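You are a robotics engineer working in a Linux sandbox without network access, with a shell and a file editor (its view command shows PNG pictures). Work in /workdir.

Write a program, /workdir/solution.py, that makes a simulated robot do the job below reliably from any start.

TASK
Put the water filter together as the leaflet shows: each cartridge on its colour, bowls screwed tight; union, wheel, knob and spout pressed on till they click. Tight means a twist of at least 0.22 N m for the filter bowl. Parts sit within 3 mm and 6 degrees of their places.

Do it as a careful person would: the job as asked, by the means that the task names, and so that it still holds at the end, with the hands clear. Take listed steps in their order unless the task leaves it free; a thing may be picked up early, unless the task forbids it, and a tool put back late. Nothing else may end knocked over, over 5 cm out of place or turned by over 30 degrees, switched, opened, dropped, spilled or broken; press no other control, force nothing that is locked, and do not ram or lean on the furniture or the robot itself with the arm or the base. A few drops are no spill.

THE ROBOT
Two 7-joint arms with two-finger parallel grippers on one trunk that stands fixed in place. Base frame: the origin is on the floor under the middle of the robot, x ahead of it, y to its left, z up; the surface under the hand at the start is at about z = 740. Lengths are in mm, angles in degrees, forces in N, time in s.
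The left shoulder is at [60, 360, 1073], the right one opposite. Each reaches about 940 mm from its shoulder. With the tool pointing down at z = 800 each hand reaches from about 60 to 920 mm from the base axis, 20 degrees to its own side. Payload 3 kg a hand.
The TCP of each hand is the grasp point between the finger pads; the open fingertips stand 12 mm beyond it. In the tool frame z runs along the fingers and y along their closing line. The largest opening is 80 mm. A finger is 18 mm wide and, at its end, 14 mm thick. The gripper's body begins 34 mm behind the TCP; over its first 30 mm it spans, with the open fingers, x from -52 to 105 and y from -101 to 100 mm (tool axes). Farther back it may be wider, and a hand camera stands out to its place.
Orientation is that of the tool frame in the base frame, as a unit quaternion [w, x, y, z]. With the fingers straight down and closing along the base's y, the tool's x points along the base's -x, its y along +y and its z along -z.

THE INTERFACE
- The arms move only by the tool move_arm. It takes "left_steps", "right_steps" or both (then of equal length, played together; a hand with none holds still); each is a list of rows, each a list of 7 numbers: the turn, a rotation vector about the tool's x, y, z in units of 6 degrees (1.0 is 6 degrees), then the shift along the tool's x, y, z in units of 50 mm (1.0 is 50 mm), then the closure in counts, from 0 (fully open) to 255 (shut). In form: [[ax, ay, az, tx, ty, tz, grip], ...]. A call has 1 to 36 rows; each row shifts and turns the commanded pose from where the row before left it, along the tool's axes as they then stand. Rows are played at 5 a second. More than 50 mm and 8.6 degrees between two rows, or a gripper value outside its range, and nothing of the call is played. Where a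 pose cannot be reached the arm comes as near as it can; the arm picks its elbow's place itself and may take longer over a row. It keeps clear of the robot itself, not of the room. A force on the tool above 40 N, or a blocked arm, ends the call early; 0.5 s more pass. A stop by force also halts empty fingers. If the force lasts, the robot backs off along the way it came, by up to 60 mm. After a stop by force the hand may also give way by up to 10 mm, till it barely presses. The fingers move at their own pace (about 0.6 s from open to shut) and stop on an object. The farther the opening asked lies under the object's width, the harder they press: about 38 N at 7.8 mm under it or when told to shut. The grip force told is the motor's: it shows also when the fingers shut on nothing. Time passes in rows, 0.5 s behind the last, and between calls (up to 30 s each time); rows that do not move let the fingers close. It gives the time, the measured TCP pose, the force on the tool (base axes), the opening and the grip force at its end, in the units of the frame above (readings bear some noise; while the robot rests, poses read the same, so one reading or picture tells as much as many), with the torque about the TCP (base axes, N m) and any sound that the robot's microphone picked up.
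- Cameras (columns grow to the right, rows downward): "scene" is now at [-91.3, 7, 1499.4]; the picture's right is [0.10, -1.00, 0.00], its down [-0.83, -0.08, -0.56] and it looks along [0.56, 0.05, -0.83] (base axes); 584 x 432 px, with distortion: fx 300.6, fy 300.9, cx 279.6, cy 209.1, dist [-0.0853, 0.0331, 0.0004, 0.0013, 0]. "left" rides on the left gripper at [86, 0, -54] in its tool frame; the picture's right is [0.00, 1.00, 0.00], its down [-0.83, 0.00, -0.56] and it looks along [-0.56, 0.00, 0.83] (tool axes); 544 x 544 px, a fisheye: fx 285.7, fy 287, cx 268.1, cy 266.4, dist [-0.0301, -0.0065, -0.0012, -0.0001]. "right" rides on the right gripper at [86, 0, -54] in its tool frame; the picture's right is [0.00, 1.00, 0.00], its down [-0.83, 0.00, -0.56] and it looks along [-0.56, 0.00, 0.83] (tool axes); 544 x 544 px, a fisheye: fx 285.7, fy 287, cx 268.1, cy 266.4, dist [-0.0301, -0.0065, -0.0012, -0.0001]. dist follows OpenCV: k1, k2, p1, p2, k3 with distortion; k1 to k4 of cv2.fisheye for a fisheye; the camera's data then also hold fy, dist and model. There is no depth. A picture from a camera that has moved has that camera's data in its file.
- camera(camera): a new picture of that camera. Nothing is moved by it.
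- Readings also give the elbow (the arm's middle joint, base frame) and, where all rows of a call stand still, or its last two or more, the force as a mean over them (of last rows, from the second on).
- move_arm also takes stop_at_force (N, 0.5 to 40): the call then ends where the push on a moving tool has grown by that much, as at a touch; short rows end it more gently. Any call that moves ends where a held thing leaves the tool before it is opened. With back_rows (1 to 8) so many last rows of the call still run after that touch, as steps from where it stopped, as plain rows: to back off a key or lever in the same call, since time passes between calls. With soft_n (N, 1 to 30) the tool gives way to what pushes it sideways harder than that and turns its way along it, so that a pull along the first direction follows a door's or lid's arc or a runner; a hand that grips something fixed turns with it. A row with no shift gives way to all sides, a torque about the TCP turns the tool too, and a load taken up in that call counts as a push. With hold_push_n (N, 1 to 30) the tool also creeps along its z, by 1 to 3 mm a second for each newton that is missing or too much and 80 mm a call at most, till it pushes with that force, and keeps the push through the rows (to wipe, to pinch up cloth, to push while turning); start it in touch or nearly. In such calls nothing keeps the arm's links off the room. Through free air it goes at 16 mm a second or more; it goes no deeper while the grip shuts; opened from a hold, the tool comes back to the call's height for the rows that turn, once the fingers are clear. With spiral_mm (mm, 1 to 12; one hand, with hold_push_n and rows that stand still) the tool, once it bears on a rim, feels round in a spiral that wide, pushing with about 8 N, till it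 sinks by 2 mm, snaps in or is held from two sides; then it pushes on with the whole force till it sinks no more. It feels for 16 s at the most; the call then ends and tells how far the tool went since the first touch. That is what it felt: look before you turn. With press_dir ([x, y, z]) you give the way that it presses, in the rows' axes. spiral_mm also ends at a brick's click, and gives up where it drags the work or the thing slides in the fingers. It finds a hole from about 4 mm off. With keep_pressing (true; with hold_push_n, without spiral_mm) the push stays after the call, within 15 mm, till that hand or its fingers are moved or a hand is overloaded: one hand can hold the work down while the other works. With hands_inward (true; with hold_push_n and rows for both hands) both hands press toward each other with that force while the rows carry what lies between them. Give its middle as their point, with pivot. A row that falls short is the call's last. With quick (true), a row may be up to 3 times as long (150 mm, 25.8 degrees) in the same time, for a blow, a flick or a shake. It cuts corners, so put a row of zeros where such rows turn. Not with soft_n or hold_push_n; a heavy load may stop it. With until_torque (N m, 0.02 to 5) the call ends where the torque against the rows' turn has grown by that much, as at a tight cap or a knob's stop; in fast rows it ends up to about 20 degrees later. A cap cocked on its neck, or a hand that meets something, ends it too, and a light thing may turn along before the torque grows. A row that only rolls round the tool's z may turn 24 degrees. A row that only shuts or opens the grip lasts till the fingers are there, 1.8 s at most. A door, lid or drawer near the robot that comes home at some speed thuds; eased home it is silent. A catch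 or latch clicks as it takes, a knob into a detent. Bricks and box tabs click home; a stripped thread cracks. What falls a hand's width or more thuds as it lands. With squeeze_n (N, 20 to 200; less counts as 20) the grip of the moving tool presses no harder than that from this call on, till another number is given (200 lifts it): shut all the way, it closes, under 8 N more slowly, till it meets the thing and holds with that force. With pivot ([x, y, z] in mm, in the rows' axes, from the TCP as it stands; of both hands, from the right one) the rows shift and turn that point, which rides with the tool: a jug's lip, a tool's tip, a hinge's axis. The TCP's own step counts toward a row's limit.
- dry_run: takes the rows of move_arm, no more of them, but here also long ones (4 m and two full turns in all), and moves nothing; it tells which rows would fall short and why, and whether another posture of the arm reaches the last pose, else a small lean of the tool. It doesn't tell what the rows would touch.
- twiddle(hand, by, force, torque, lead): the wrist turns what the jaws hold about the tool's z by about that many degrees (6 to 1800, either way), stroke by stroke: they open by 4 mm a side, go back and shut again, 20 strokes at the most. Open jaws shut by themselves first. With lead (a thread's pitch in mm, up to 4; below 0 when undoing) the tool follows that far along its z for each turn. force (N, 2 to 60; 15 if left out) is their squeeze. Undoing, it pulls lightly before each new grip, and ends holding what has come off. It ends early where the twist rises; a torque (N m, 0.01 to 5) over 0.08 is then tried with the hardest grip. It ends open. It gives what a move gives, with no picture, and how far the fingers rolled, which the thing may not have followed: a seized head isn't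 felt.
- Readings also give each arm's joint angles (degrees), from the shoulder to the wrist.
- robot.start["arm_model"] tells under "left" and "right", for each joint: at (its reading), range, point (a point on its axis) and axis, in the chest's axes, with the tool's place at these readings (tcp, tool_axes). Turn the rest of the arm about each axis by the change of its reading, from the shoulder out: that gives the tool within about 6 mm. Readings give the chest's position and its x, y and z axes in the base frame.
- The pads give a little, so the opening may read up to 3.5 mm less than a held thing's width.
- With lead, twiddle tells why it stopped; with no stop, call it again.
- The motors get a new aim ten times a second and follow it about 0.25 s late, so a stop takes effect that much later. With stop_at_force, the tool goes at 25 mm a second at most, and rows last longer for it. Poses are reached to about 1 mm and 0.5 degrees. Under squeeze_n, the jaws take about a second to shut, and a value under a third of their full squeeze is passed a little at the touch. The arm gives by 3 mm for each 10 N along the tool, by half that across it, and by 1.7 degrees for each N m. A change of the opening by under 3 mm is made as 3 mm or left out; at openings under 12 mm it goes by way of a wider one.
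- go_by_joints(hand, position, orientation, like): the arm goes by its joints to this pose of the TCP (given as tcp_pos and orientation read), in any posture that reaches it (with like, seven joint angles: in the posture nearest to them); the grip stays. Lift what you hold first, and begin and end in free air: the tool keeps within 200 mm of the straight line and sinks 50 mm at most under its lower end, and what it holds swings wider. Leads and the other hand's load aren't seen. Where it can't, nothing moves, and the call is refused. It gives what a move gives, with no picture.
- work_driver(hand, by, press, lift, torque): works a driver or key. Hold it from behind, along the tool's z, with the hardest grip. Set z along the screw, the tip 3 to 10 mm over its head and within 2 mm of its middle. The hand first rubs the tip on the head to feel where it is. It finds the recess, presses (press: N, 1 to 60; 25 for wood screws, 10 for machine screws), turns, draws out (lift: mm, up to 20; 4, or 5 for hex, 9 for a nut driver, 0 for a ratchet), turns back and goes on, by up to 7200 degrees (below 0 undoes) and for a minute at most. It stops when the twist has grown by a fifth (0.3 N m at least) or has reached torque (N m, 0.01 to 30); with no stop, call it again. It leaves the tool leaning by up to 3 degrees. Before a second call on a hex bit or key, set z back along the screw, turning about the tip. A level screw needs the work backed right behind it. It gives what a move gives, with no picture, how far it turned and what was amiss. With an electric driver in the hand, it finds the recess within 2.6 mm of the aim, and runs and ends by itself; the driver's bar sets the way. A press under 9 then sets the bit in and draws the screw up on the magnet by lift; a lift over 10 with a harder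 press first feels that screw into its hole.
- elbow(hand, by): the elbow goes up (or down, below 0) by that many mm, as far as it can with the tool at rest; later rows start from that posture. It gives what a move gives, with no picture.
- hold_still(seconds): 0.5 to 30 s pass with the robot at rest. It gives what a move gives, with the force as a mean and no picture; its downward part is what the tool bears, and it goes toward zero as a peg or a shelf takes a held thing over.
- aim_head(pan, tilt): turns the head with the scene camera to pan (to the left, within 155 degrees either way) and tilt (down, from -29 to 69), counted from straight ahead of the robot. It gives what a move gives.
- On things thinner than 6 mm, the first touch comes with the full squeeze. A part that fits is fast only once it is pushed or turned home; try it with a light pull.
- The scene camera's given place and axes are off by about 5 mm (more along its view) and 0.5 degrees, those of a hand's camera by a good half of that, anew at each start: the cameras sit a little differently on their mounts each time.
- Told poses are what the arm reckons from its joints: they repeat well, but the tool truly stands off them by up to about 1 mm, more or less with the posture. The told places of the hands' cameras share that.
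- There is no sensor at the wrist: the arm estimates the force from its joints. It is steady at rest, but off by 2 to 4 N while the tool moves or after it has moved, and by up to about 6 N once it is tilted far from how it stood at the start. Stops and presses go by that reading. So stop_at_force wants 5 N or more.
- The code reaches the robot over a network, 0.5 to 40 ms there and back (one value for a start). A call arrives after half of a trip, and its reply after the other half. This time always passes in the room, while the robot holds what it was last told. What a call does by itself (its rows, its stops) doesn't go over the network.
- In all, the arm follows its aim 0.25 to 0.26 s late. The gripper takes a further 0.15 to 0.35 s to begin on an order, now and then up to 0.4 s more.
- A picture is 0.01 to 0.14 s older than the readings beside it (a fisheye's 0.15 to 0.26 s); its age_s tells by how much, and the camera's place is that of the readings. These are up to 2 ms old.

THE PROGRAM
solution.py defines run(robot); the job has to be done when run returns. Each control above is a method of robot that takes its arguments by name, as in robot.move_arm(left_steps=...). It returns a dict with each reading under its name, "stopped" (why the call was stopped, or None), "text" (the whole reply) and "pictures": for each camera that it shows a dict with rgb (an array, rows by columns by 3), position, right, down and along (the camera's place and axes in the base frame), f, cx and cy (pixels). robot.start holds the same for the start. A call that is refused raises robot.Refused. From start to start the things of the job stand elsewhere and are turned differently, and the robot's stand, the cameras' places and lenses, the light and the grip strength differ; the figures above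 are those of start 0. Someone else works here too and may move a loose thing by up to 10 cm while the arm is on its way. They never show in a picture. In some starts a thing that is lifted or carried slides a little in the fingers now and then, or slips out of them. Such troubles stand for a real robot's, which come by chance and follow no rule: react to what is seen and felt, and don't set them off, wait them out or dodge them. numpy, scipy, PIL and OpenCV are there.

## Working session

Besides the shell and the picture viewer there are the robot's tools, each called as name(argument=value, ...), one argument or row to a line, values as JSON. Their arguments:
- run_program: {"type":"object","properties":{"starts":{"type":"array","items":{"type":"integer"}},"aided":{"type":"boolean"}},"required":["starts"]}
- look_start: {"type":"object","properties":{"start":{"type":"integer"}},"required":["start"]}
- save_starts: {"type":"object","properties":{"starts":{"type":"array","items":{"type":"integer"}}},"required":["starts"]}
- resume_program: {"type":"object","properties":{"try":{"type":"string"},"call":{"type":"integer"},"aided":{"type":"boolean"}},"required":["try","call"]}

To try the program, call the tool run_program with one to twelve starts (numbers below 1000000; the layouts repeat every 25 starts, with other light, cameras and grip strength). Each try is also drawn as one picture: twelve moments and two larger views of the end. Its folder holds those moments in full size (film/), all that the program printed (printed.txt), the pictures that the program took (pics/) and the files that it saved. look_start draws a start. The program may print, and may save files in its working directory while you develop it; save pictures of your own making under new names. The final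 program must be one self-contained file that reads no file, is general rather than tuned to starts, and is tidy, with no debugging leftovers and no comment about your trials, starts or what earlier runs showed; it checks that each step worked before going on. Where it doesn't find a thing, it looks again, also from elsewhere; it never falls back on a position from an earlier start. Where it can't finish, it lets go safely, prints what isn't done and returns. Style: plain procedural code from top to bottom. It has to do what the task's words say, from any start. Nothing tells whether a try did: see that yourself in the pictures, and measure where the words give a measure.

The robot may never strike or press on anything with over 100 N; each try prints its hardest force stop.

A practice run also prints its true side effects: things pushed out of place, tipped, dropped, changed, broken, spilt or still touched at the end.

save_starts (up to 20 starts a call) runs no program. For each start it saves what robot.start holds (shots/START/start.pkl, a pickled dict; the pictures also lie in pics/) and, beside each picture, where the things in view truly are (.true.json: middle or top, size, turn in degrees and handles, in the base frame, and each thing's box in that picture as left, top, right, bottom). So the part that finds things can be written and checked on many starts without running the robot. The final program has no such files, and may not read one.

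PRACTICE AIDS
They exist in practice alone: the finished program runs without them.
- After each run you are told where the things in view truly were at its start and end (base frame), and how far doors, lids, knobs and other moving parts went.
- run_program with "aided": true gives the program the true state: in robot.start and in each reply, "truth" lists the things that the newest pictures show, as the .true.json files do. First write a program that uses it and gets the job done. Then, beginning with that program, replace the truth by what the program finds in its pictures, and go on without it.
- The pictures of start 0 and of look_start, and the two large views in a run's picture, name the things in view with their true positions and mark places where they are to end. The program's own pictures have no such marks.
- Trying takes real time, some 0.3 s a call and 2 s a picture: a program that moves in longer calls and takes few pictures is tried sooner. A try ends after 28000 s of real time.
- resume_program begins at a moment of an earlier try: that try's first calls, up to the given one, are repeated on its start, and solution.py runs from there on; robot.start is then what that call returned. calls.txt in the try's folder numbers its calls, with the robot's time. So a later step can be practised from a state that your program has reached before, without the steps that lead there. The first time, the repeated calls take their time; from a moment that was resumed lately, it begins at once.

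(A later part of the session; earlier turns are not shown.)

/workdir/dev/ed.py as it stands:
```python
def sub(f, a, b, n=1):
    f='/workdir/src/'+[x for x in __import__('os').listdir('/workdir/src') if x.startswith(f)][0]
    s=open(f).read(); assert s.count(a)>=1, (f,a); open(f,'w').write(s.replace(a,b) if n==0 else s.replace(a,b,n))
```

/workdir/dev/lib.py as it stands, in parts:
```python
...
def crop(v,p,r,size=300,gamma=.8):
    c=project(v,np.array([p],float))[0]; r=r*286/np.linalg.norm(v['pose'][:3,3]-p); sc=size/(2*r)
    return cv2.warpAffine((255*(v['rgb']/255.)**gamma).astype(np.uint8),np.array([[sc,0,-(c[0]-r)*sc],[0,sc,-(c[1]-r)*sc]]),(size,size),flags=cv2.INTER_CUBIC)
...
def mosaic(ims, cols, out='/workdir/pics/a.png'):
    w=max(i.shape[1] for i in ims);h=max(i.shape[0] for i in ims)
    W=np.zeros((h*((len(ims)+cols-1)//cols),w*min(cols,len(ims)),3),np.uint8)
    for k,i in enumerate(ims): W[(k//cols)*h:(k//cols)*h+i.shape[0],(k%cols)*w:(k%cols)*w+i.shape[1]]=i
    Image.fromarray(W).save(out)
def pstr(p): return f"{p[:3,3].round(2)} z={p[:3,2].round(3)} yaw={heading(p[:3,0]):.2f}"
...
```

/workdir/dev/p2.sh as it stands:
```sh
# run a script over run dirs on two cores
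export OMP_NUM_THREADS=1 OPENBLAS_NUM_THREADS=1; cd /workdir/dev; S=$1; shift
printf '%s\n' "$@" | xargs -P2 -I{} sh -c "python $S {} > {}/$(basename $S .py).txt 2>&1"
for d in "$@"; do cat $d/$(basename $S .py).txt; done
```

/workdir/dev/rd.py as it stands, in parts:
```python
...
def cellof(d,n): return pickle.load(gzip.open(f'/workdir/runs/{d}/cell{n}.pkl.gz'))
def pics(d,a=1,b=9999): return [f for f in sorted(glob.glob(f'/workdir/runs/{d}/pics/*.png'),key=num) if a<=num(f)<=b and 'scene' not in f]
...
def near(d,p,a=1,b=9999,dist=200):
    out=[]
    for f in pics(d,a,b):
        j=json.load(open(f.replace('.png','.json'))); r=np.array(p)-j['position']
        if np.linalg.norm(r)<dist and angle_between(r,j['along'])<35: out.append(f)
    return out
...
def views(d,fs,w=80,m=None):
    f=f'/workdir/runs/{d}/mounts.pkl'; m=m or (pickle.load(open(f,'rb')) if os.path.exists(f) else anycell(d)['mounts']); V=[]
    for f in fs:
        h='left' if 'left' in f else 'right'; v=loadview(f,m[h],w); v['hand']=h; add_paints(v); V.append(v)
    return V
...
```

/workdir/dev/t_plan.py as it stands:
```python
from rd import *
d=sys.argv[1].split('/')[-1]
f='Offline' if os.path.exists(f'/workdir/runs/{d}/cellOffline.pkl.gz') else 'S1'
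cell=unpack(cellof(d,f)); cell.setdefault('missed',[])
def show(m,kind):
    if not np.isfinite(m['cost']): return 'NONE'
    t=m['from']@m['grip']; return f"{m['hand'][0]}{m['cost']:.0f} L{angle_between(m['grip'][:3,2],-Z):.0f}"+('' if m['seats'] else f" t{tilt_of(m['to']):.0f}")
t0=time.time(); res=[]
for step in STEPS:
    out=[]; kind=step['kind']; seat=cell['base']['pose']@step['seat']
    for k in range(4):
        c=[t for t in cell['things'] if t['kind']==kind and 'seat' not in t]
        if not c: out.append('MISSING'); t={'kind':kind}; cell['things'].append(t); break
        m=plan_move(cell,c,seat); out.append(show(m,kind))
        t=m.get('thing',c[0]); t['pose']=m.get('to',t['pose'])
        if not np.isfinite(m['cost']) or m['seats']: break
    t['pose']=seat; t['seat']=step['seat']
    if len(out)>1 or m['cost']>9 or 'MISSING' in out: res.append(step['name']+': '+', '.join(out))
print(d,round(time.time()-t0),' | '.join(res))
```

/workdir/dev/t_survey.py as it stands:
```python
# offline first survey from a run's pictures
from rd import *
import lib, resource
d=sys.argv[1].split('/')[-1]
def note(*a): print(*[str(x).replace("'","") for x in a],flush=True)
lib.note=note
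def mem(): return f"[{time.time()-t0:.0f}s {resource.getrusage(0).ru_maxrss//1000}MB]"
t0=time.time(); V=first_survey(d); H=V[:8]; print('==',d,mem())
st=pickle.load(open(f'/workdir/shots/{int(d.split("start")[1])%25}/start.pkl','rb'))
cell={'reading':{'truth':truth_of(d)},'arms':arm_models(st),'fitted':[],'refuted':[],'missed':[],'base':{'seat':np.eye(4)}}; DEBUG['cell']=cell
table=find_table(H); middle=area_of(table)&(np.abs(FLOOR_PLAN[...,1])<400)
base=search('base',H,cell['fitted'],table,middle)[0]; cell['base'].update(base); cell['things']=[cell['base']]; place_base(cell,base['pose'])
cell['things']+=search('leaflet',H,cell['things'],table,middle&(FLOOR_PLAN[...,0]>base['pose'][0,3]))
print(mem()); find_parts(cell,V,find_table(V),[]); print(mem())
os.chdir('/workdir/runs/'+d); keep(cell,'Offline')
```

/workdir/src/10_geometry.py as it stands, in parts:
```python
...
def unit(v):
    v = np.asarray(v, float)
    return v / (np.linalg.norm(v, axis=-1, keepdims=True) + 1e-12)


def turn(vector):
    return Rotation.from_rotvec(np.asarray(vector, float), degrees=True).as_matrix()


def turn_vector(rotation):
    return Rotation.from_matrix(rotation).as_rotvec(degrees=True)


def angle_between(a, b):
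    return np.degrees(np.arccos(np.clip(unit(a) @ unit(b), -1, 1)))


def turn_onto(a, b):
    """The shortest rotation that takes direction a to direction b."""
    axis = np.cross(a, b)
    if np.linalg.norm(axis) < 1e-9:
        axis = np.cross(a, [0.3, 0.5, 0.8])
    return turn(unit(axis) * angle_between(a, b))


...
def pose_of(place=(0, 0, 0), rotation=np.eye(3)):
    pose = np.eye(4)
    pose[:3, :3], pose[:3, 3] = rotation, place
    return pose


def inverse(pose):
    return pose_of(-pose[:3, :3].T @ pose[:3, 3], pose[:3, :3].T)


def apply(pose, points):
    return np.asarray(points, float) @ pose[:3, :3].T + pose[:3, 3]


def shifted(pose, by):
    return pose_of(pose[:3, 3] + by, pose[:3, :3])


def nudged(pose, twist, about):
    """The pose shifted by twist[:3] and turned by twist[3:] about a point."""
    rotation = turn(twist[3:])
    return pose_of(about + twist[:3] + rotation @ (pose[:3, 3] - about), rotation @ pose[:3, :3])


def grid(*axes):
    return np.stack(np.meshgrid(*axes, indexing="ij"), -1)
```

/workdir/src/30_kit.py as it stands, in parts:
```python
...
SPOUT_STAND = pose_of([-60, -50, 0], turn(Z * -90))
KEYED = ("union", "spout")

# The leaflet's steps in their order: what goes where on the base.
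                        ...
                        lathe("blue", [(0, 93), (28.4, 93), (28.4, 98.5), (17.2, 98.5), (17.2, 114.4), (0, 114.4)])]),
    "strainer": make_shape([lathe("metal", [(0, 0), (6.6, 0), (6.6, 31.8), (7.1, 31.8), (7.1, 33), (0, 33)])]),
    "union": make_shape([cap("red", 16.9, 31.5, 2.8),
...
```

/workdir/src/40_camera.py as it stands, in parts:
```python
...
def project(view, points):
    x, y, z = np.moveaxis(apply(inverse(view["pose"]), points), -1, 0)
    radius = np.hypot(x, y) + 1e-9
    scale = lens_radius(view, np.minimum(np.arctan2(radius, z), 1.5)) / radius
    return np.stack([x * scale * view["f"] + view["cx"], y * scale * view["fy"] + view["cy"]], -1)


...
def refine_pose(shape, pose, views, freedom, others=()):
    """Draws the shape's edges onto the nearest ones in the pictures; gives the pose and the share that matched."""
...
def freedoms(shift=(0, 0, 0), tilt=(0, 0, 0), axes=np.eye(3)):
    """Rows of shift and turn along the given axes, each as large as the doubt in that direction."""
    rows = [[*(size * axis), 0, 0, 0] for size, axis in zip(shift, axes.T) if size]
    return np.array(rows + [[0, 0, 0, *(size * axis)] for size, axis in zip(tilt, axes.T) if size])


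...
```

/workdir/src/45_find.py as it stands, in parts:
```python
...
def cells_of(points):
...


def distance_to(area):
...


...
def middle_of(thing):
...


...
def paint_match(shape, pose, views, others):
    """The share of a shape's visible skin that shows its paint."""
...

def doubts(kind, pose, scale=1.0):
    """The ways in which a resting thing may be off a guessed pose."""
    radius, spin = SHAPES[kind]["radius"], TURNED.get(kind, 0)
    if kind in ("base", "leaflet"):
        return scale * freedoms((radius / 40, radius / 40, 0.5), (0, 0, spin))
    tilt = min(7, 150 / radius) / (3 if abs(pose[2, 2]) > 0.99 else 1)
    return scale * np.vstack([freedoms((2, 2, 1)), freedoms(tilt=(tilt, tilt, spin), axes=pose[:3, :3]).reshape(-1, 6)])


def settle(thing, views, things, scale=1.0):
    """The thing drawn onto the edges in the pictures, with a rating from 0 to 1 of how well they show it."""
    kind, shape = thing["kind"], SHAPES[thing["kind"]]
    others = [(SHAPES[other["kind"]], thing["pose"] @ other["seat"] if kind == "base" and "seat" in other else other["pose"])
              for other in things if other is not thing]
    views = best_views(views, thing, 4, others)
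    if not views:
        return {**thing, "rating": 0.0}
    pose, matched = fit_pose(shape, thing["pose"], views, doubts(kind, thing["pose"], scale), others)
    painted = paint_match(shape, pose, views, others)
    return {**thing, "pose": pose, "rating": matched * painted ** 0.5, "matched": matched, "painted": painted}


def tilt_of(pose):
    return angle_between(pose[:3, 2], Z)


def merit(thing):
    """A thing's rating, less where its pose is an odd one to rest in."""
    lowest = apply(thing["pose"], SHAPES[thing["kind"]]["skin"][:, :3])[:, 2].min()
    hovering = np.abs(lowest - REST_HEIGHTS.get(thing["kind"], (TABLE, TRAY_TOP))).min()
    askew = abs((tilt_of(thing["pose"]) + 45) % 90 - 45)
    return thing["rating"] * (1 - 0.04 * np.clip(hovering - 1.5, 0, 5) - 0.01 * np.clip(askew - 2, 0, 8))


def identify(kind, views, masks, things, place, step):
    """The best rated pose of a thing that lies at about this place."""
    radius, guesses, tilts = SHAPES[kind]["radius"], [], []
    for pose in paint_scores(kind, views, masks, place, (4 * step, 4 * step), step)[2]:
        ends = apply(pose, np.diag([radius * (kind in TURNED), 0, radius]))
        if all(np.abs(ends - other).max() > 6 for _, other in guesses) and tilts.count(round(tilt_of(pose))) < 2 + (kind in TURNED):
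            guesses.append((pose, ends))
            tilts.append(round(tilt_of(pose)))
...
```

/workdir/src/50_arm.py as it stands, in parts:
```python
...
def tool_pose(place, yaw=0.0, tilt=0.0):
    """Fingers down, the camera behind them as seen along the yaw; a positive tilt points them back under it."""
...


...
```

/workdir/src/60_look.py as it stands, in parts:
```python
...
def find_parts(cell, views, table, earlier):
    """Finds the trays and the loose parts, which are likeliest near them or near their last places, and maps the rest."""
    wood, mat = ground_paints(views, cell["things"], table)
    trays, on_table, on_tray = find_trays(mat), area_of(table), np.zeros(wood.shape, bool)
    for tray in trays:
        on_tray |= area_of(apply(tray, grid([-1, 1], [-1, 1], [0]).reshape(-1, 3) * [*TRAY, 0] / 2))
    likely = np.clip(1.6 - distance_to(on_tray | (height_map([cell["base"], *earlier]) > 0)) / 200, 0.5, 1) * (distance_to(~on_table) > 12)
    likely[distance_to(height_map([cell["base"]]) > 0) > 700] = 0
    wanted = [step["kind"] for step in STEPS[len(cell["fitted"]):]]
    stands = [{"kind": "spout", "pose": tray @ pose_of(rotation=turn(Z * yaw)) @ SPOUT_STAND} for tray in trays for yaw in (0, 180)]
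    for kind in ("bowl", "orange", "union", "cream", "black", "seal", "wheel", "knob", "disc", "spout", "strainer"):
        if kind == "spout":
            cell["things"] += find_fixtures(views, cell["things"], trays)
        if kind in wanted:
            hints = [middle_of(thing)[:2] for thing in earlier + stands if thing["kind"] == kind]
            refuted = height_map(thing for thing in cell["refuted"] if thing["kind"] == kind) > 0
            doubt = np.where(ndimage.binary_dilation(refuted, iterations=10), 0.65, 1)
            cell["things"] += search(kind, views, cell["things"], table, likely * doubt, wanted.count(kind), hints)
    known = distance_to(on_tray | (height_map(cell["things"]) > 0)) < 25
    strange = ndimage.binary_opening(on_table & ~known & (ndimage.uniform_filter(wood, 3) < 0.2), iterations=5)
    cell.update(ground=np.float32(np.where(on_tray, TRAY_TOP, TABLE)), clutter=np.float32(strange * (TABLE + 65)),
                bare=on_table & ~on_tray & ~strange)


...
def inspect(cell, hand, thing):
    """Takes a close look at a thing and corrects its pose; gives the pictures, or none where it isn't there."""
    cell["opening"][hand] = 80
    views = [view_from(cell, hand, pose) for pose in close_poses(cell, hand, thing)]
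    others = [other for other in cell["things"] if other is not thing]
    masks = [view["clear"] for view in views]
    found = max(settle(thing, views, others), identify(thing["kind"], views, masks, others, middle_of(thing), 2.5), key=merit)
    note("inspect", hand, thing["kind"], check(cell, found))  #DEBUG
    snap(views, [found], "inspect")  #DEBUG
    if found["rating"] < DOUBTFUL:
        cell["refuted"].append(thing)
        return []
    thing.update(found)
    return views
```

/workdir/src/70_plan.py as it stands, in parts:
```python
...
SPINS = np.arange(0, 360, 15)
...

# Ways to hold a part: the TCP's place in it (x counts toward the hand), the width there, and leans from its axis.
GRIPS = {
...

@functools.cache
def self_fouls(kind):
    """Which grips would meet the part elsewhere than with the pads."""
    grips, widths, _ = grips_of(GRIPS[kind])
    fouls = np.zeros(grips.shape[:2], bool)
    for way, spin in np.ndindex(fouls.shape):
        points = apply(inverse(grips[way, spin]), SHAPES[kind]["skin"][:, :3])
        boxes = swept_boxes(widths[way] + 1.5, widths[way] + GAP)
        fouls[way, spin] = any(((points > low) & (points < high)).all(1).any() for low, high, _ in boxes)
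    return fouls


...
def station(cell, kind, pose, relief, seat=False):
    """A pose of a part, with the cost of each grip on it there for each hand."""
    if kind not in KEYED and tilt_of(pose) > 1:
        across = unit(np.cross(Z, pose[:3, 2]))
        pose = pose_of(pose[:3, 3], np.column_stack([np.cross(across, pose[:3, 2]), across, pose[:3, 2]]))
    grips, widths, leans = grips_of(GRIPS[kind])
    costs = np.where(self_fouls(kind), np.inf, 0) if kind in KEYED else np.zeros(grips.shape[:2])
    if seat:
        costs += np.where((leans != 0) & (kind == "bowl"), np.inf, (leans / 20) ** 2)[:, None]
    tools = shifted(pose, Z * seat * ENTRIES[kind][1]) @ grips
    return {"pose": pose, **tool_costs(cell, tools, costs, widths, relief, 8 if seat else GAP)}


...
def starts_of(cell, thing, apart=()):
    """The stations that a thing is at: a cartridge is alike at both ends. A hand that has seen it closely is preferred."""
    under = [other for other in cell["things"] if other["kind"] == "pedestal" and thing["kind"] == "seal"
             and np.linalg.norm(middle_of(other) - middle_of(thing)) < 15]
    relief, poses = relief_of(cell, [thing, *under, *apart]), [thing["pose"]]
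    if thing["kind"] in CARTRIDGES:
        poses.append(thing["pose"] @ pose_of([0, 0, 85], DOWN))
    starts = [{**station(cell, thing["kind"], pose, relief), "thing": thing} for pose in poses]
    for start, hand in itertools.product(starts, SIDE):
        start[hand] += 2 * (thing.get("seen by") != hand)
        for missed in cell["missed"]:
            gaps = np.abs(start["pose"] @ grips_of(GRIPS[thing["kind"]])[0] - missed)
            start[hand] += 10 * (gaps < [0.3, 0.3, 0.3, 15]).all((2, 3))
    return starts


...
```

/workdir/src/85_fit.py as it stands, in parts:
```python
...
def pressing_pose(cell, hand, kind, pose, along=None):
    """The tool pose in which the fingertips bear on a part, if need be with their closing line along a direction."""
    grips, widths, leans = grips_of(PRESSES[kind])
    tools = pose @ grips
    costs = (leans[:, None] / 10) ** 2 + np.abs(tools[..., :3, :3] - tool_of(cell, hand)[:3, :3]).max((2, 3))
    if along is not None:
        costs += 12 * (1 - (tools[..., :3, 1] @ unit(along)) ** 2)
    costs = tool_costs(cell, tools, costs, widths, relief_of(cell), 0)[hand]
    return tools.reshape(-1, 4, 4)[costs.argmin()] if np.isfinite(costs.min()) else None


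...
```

View /workdir/pics/a.png

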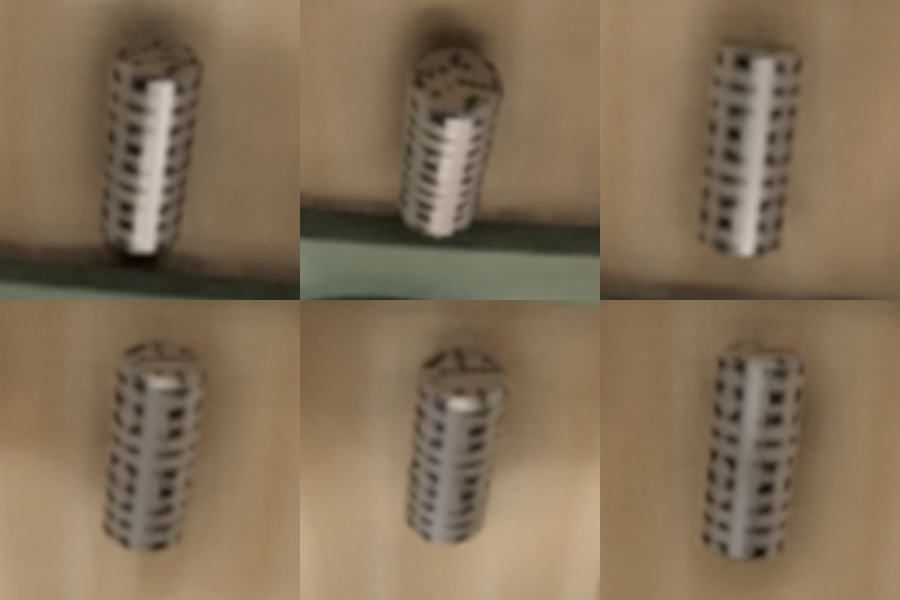

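```bash
cd /workdir/dev; cat > t_x.py <<'E'
from rd import *
ims=[]
for d,m,a,b in (('032_start1',(514,354,770),1,9999),('032_start1',(344,5,800),1,9999),('028_start1',(514,354,770),500,9999)):
    fs=sorted(near(d,m,a,b,175),key=lambda f:np.linalg.norm(np.array(m)-json.load(open(f.replace('.png','.json')))['position']))
    fs=sorted(fs,key=num)[:4]
    for v in views('028_start1',fs):
        im=crop(v,np.array(m,float),24,260,.7); cv2.putText(im,v['name'],(3,12),0,.45,(255,255,0)); ims.append(im)
mosaic(ims[:10],5)
E
python t_x.py
```

```text
(no output)
```

View /workdir/pics/a.png

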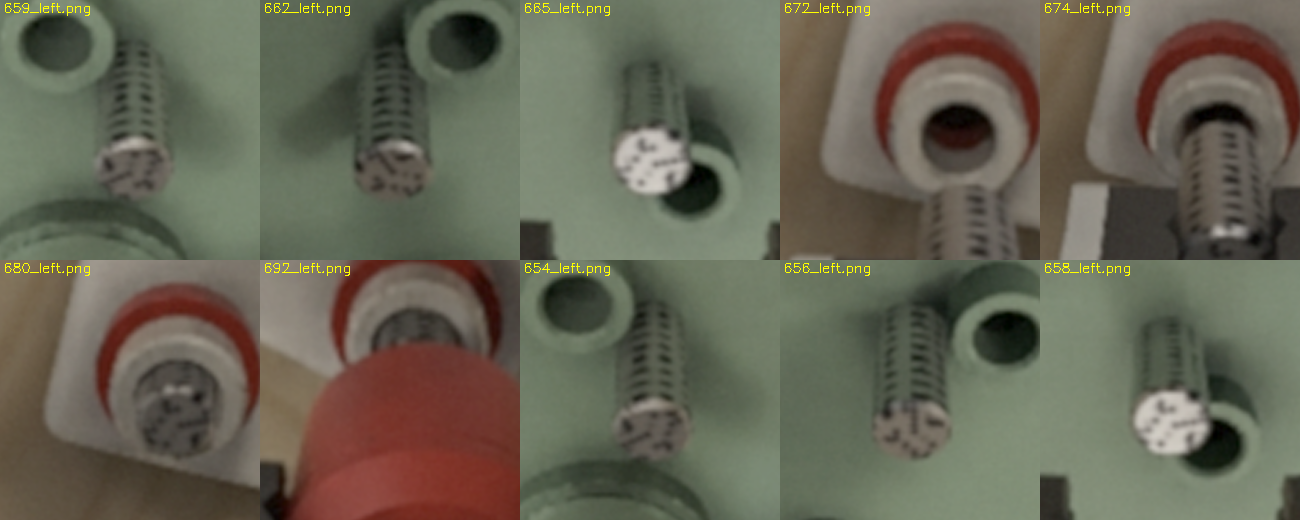

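```bash
cd /workdir/dev; cat > t_x.py <<'E'
from rd import *
cell=cellof('033_start30','Offline'); t=[t for t in cell['things'] if t['kind']=='strainer'][0]
fs=pics('034_start30')[-6:]; V=views('033_start30',fs)
for k in range(2): t=settle(t,V,[],1)
print(pstr(t['pose']),t['rating'])
ims=[]
for v in V:
    eye=apply(inverse(t['pose']),v['pose'][:3,3]); side=unit(np.cross(Z,eye))
    g=grid(np.arange(38,-5,-.1),np.arange(-10,10,.1)); P=apply(t['pose'],g[...,:1]*Z+g[...,1:]*side)
    im=cv2.remap(v['rgb'],np.float32(project(v,P)),None,cv2.INTER_CUBIC); im=np.uint8(255*(im/255.)**.7)
    for r in (-6.6,6.6): im[::6,int((r+10)*10)]=(0,255,255)
    for h in (0,33): im[int((38-h)*10),::6]=(0,255,255)
    ims.append(im)
mosaic(ims,6)
E
python t_x.py
```

```text
[589.66 209.   748.31] z=[-0.09  -0.995 -0.054] yaw=85.35 0.4163837640746321
```

View /workdir/pics/a.png

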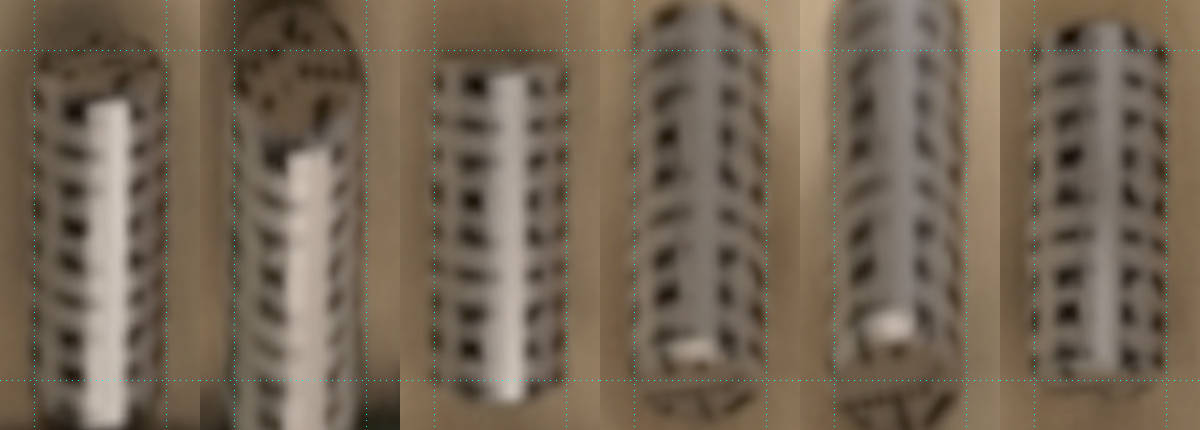

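```bash
cd /workdir/dev
python - <<'E'
from ed import sub
sub('30','''[(0, 0), (6.6, 0), (6.6, 31.8), (7.1, 31.8), (7.1, 33), (0, 33)]''','''[(0, 0), (6.7, 0), (6.7, 32.8), (0, 32.8)]''')
sub('30','''KEYED = ("union", "spout")''','''KEYED = ("union", "spout")
REVERSIBLE = (*CARTRIDGES, "strainer")''')
sub('45','''    painted = paint_match(shape, pose, views, others)
''','''    if kind == "strainer" and askew(pose) < 8:
        square = turn_onto(pose[:3, 2], Z * np.sign(pose[2, 2]) if abs(pose[2, 2]) > 0.5 else pose[:3, 2] * [1, 1, 0])
        pose = nudged(pose, np.r_[0, 0, 0, turn_vector(square)], apply(pose, shape["middle"]))
        pose, matched = refine_pose(shape, pose, views, freedoms((1, 1, 1), (0, 0, 2)), others)
    painted = paint_match(shape, pose, views, others)
''')
sub('45','''def tilt_of(pose):
    return angle_between(pose[:3, 2], Z)


''','')
sub('45','''def doubts(kind''','''def tilt_of(pose):
    return angle_between(pose[:3, 2], Z)


def askew(pose):
    return abs((tilt_of(pose) + 45) % 90 - 45)


def reversed_pose(thing):
    """The pose of a thing that is alike at both ends, turned end for end."""
    return thing["pose"] @ pose_of(2 * Z * SHAPES[thing["kind"]]["middle"], DOWN)


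def point_along(thing, direction):
    if thing["kind"] in REVERSIBLE and thing["pose"][:3, 2] @ direction < 0:
        thing["pose"] = reversed_pose(thing)


def doubts(kind''')
sub('45','''    askew = abs((tilt_of(thing["pose"]) + 45) % 90 - 45)
''','')
sub('45','np.clip(askew - 2, 0, 8)','np.clip(askew(thing["pose"]) - 2, 0, 8)')
sub('60','''    known = distance_to(''','''    off_tray = distance_to(on_tray)
    for thing in cell["things"]:
        foot, top = off_tray[cells_of(middle_of(thing) + np.outer([-40, 40], thing["pose"][:3, 2]))]
        point_along(thing, Z + thing["pose"][:3, 2] * (top - foot) * (tilt_of(thing["pose"]) > 60) * (tilt_of(thing["pose"]) < 120))
    known = distance_to(''')
sub('60','''    thing.update(found)
    return views''','''    point_along(found, thing["pose"][:3, 2])
    thing.update(found)
    return views''')
s=open('/workdir/src/70_plan.py').read()
a=s.index('# Ways to hold a part'); b=s.index('@functools.cache')
s=s[:a]+'''# Ways to hold a part: the TCP's place in it (x counts toward the hand), the width there, leans from its axis, and a cost.
GRIPS = {
    "seal": [((0, 27.2, 14.8), 3.9, [0], 0)],
    **{paint: [((0, 0, 76), 37, range(0, 76, 15), 0), ((5, 0, 55), 37, [90], 0), ((5, 0, 75), 37, [90], 1)] for paint in CARTRIDGES},
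    "disc": [((0, 0, 21), 41.8, range(0, 61, 10), 0), ((0, 0, 26), 41.8, (0, 10, 20), 2), ((3, 0, 24), 41.8, (30, 40), 2)],
    "bowl": [((0, 0, 116.5), 34.4, [0], 0), ((0, 0, 92), 57, (30, 40, 50), 0), ((4, 0, 94), 57, (60, 70, 80, 90), 0),
             ((0, 0, 115), 34.4, (40, 50, 60), 4), ((5, 0, 111), 34.4, (75, 90), 5), ((5, 0, 57), 57, [90], 10)],
    "strainer": [((0, 0, 36), 13.4, (0, 10, 20), 0), ((9.5, 0, 31), 13.4, (35, 45, 55), 0), ((7, 0, 22), 13.4, [90], 0)],
    "union": [((0, 0, 30), 33.8, range(0, 61, 10), 0), ((0, 0, 34), 33.8, (0, 10, 20), 3), ((4, 0, 32), 33.8, (30, 45), 3)],
    "wheel": [((0, 0, 19), 31.8, (0, 10, 20), 0), ((1.5, 0, 17), 31.8, (35, 45, 55), 0)],
    "knob": [((0, 0, 25), 25.2, (0, 10, 20), 0), ((4.5, 0, 22), 25.2, (35, 45, 55), 0)],
    "spout": [((0, 0, 106), 9.8, (0, 10, 20), 0), ((9.5, 0, 62), 9.8, (35, 45, 55), 0)],
}

# Ways to press a part home with the fingertips, in the same form.
PRESSES = {
    "seal": [((0, 0, 17), 51.5, [0], 0)],
    **{kind: [((0, 0, top + 12), 0, (0, 10, 20), 0)] for kind, top in (("strainer", 32.8), ("union", 31.5), ("wheel", 17), ("knob", 23.5))},
}


def grips_of(entries):
    """Tool poses in a part's frame, by way of holding and by spin round its axis; each way's width, lean and cost."""
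    ways = np.array([(*point, width, sign * lean, cost) for point, width, leans, cost in entries
                     for lean in leans for sign in ((1, -1) if lean else (1,))], float)
    spins = np.array([pose_of(rotation=turn(Z * spin)) for spin in SPINS])
    return np.array([spins @ tool_pose(way[:3] * [np.sign(way[4]), 1, 1], 0, way[4]) for way in ways]), *ways[:, 3:].T


'''+s[b:]
open('/workdir/src/70_plan.py','w').write(s)
sub('70','grips, widths, _ = grips_of(GRIPS[kind])','grips, widths, _, _ = grips_of(GRIPS[kind])',0)
sub('70','''    grips, widths, leans = grips_of(GRIPS[kind])
    costs = np.where(self_fouls(kind), np.inf, 0) if kind in KEYED else np.zeros(grips.shape[:2])
''','''    grips, widths, leans, extras = grips_of(GRIPS[kind])
    costs = extras[:, None] / 2 + (np.where(self_fouls(kind), np.inf, 0) if kind in KEYED else 0 * SPINS)
''')
sub('85','grips, widths, leans = grips_of(PRESSES[kind])','grips, widths, leans, _ = grips_of(PRESSES[kind])')
sub('70','''"""The stations that a thing is at: a cartridge is alike at both ends. A hand that has seen it closely is preferred."""''',
'''"""The stations that a thing is at. Its own way up, a hand that has seen it closely and untried grips are preferred."""''')
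sub('70','''    if thing["kind"] in CARTRIDGES:
        poses.append(thing["pose"] @ pose_of([0, 0, 85], DOWN))
    starts = [{**station(cell, thing["kind"], pose, relief), "thing": thing} for pose in poses]
    for start, hand in itertools.product(starts, SIDE):
        start[hand] += 2 * (thing.get("seen by") != hand)
''','''    if thing["kind"] in REVERSIBLE:
        poses.append(reversed_pose(thing))
    sunk = max(0, TABLE - apply(thing["pose"], SHAPES[thing["kind"]]["skin"][:, :3])[:, 2].min())
    starts = [{**station(cell, thing["kind"], shifted(pose, Z * sunk), relief), "thing": thing} for pose in poses]
    for start, hand in itertools.product(starts, SIDE):
        start[hand] += 2 * (thing.get("seen by") != hand) + 25 * (start is not starts[0])
''')
E
cat > t_x.py <<'E'
from rd import *
for k in GRIPS:
    if k not in KEYED and k!='seal':
        f=self_fouls(k); g=grips_of(GRIPS[k]); print(k,[(g[1][w],g[2][w]) for w in range(len(f)) if f[w].any()])
E
python t_x.py; sh p2.sh t_survey.py ../runs/033_start31 ../runs/033_start33 ../runs/033_start34 ../runs/033_start30 | grep -E '^(strainer|==|Trace|.*Error)'; sh p2.sh t_plan.py ../runs/033_start*
```

```text
cream []
black []
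orange []
disc []
bowl []
strainer []
wheel []
knob []
== 033_start31 [4s 375MB]
strainer [r0.61 d2.7 t90/90 c0.61]
== 033_start33 [4s 370MB]
strainer [r0.57 d1.4 t90/90 c0.57, r0.33 d128.3 t90/90 c0.15]
== 033_start34 [4s 376MB]
strainer [r0.61 d1.8 t90/90 c0.61]
== 033_start30 [5s 370MB]
strainer [r0.53 d1.5 t90/90 c0.53, r0.27 d498.6 t90/90 c0.15]
033_start27 18 bowl 1: r16 L60 t0, r2 L0 | bowl 2: r18 L60 t0, l2 L0 | bowl 3: r21 L90 t90, r14 L50 t0, r2 L0 | union: l10 L10
033_start29 14 bowl 1: r13 L50 t0, l2 L0 | bowl 2: r14 L50 t0, r2 L0 | bowl 3: r16 L60 t0, r2 L0 | knob: r10 L35
033_start30 18 black cartridge: l20 L90 t90, r12 L45 | bowl 1: r14 L60 t0, l2 L0 | bowl 2: r14 L50 t0, r2 L0 | bowl 3: l15 L60 t0, r2 L0 | strainer: l12 L45
033_start31 27 bowl 1: r15 L60 t0, r2 L0 | bowl 2: r13 L40 t0, l2 L0 | bowl 3: l17 L50 t0, r2 L0 | strainer: r17 L45 | union: l15 L20 t0, r5 L20
033_start32 23 bowl 1: r31 L90 t90, r14 L60 t0, r2 L0 | bowl 2: r15 L60 t0, r2 L0 | bowl 3: r40 L90 t90, r14 L50 t0, r2 L0
033_start33 48 cream cartridge: l19 L90 t90, l12 L45 | bowl 1: r23 L90 t90, r13 L50 t0, r2 L0 | bowl 2: r20 L90 t90, r13 L50 t0, r2 L0 | bowl 3: r30 L90 t90, r14 L60 t0, l2 L0 | strainer: l20 L90 t90, l12 L45 | union: l12 L20
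033_start34 17 bowl 1: r15 L50 t0, l2 L0 | bowl 2: r23 L60 t0, l2 L0 | bowl 3: r13 L50 t0, l2 L0 | strainer: l47 L90 t90, r12 L45
033_start35 28 bowl 1: r26 L60 t0, l2 L0 | bowl 2: r13 L50 t0, l2 L0 | bowl 3: r20 L50 t0, l2 L0 | union: r16 L20 t0, r5 L20
033_start36 13 bowl 1: r15 L50 t0, r2 L0 | bowl 2: r15 L60 t0, r2 L0 | bowl 3: l17 L60 t0, l2 L0
033_start37 24 cream cartridge: l16 L60 t0, r2 L0 | black cartridge: l19 L90 t90, l12 L45 | disc 3: NONE | bowl 1: r14 L50 t0, r2 L0 | bowl 2: r14 L50 t0, r2 L0 | bowl 3: r13 L40 t0, r2 L0 | union: r9 L20
```

```bash
cd /workdir && ls && wc -l src/*.py
```

```text
all_true.txt
build.py
dev
pics
runs
shots
solution.py
src
start0
stop.txt
tools_list.py
   26 src/05_debug.py
   80 src/10_geometry.py
  129 src/20_shapes.py
  109 src/30_kit.py
  175 src/40_camera.py
  323 src/45_find.py
  129 src/50_arm.py
   79 src/55_room.py
  135 src/60_look.py
  146 src/70_plan.py
  122 src/80_handle.py
  226 src/85_fit.py
   63 src/90_job.py
 1742 total
```

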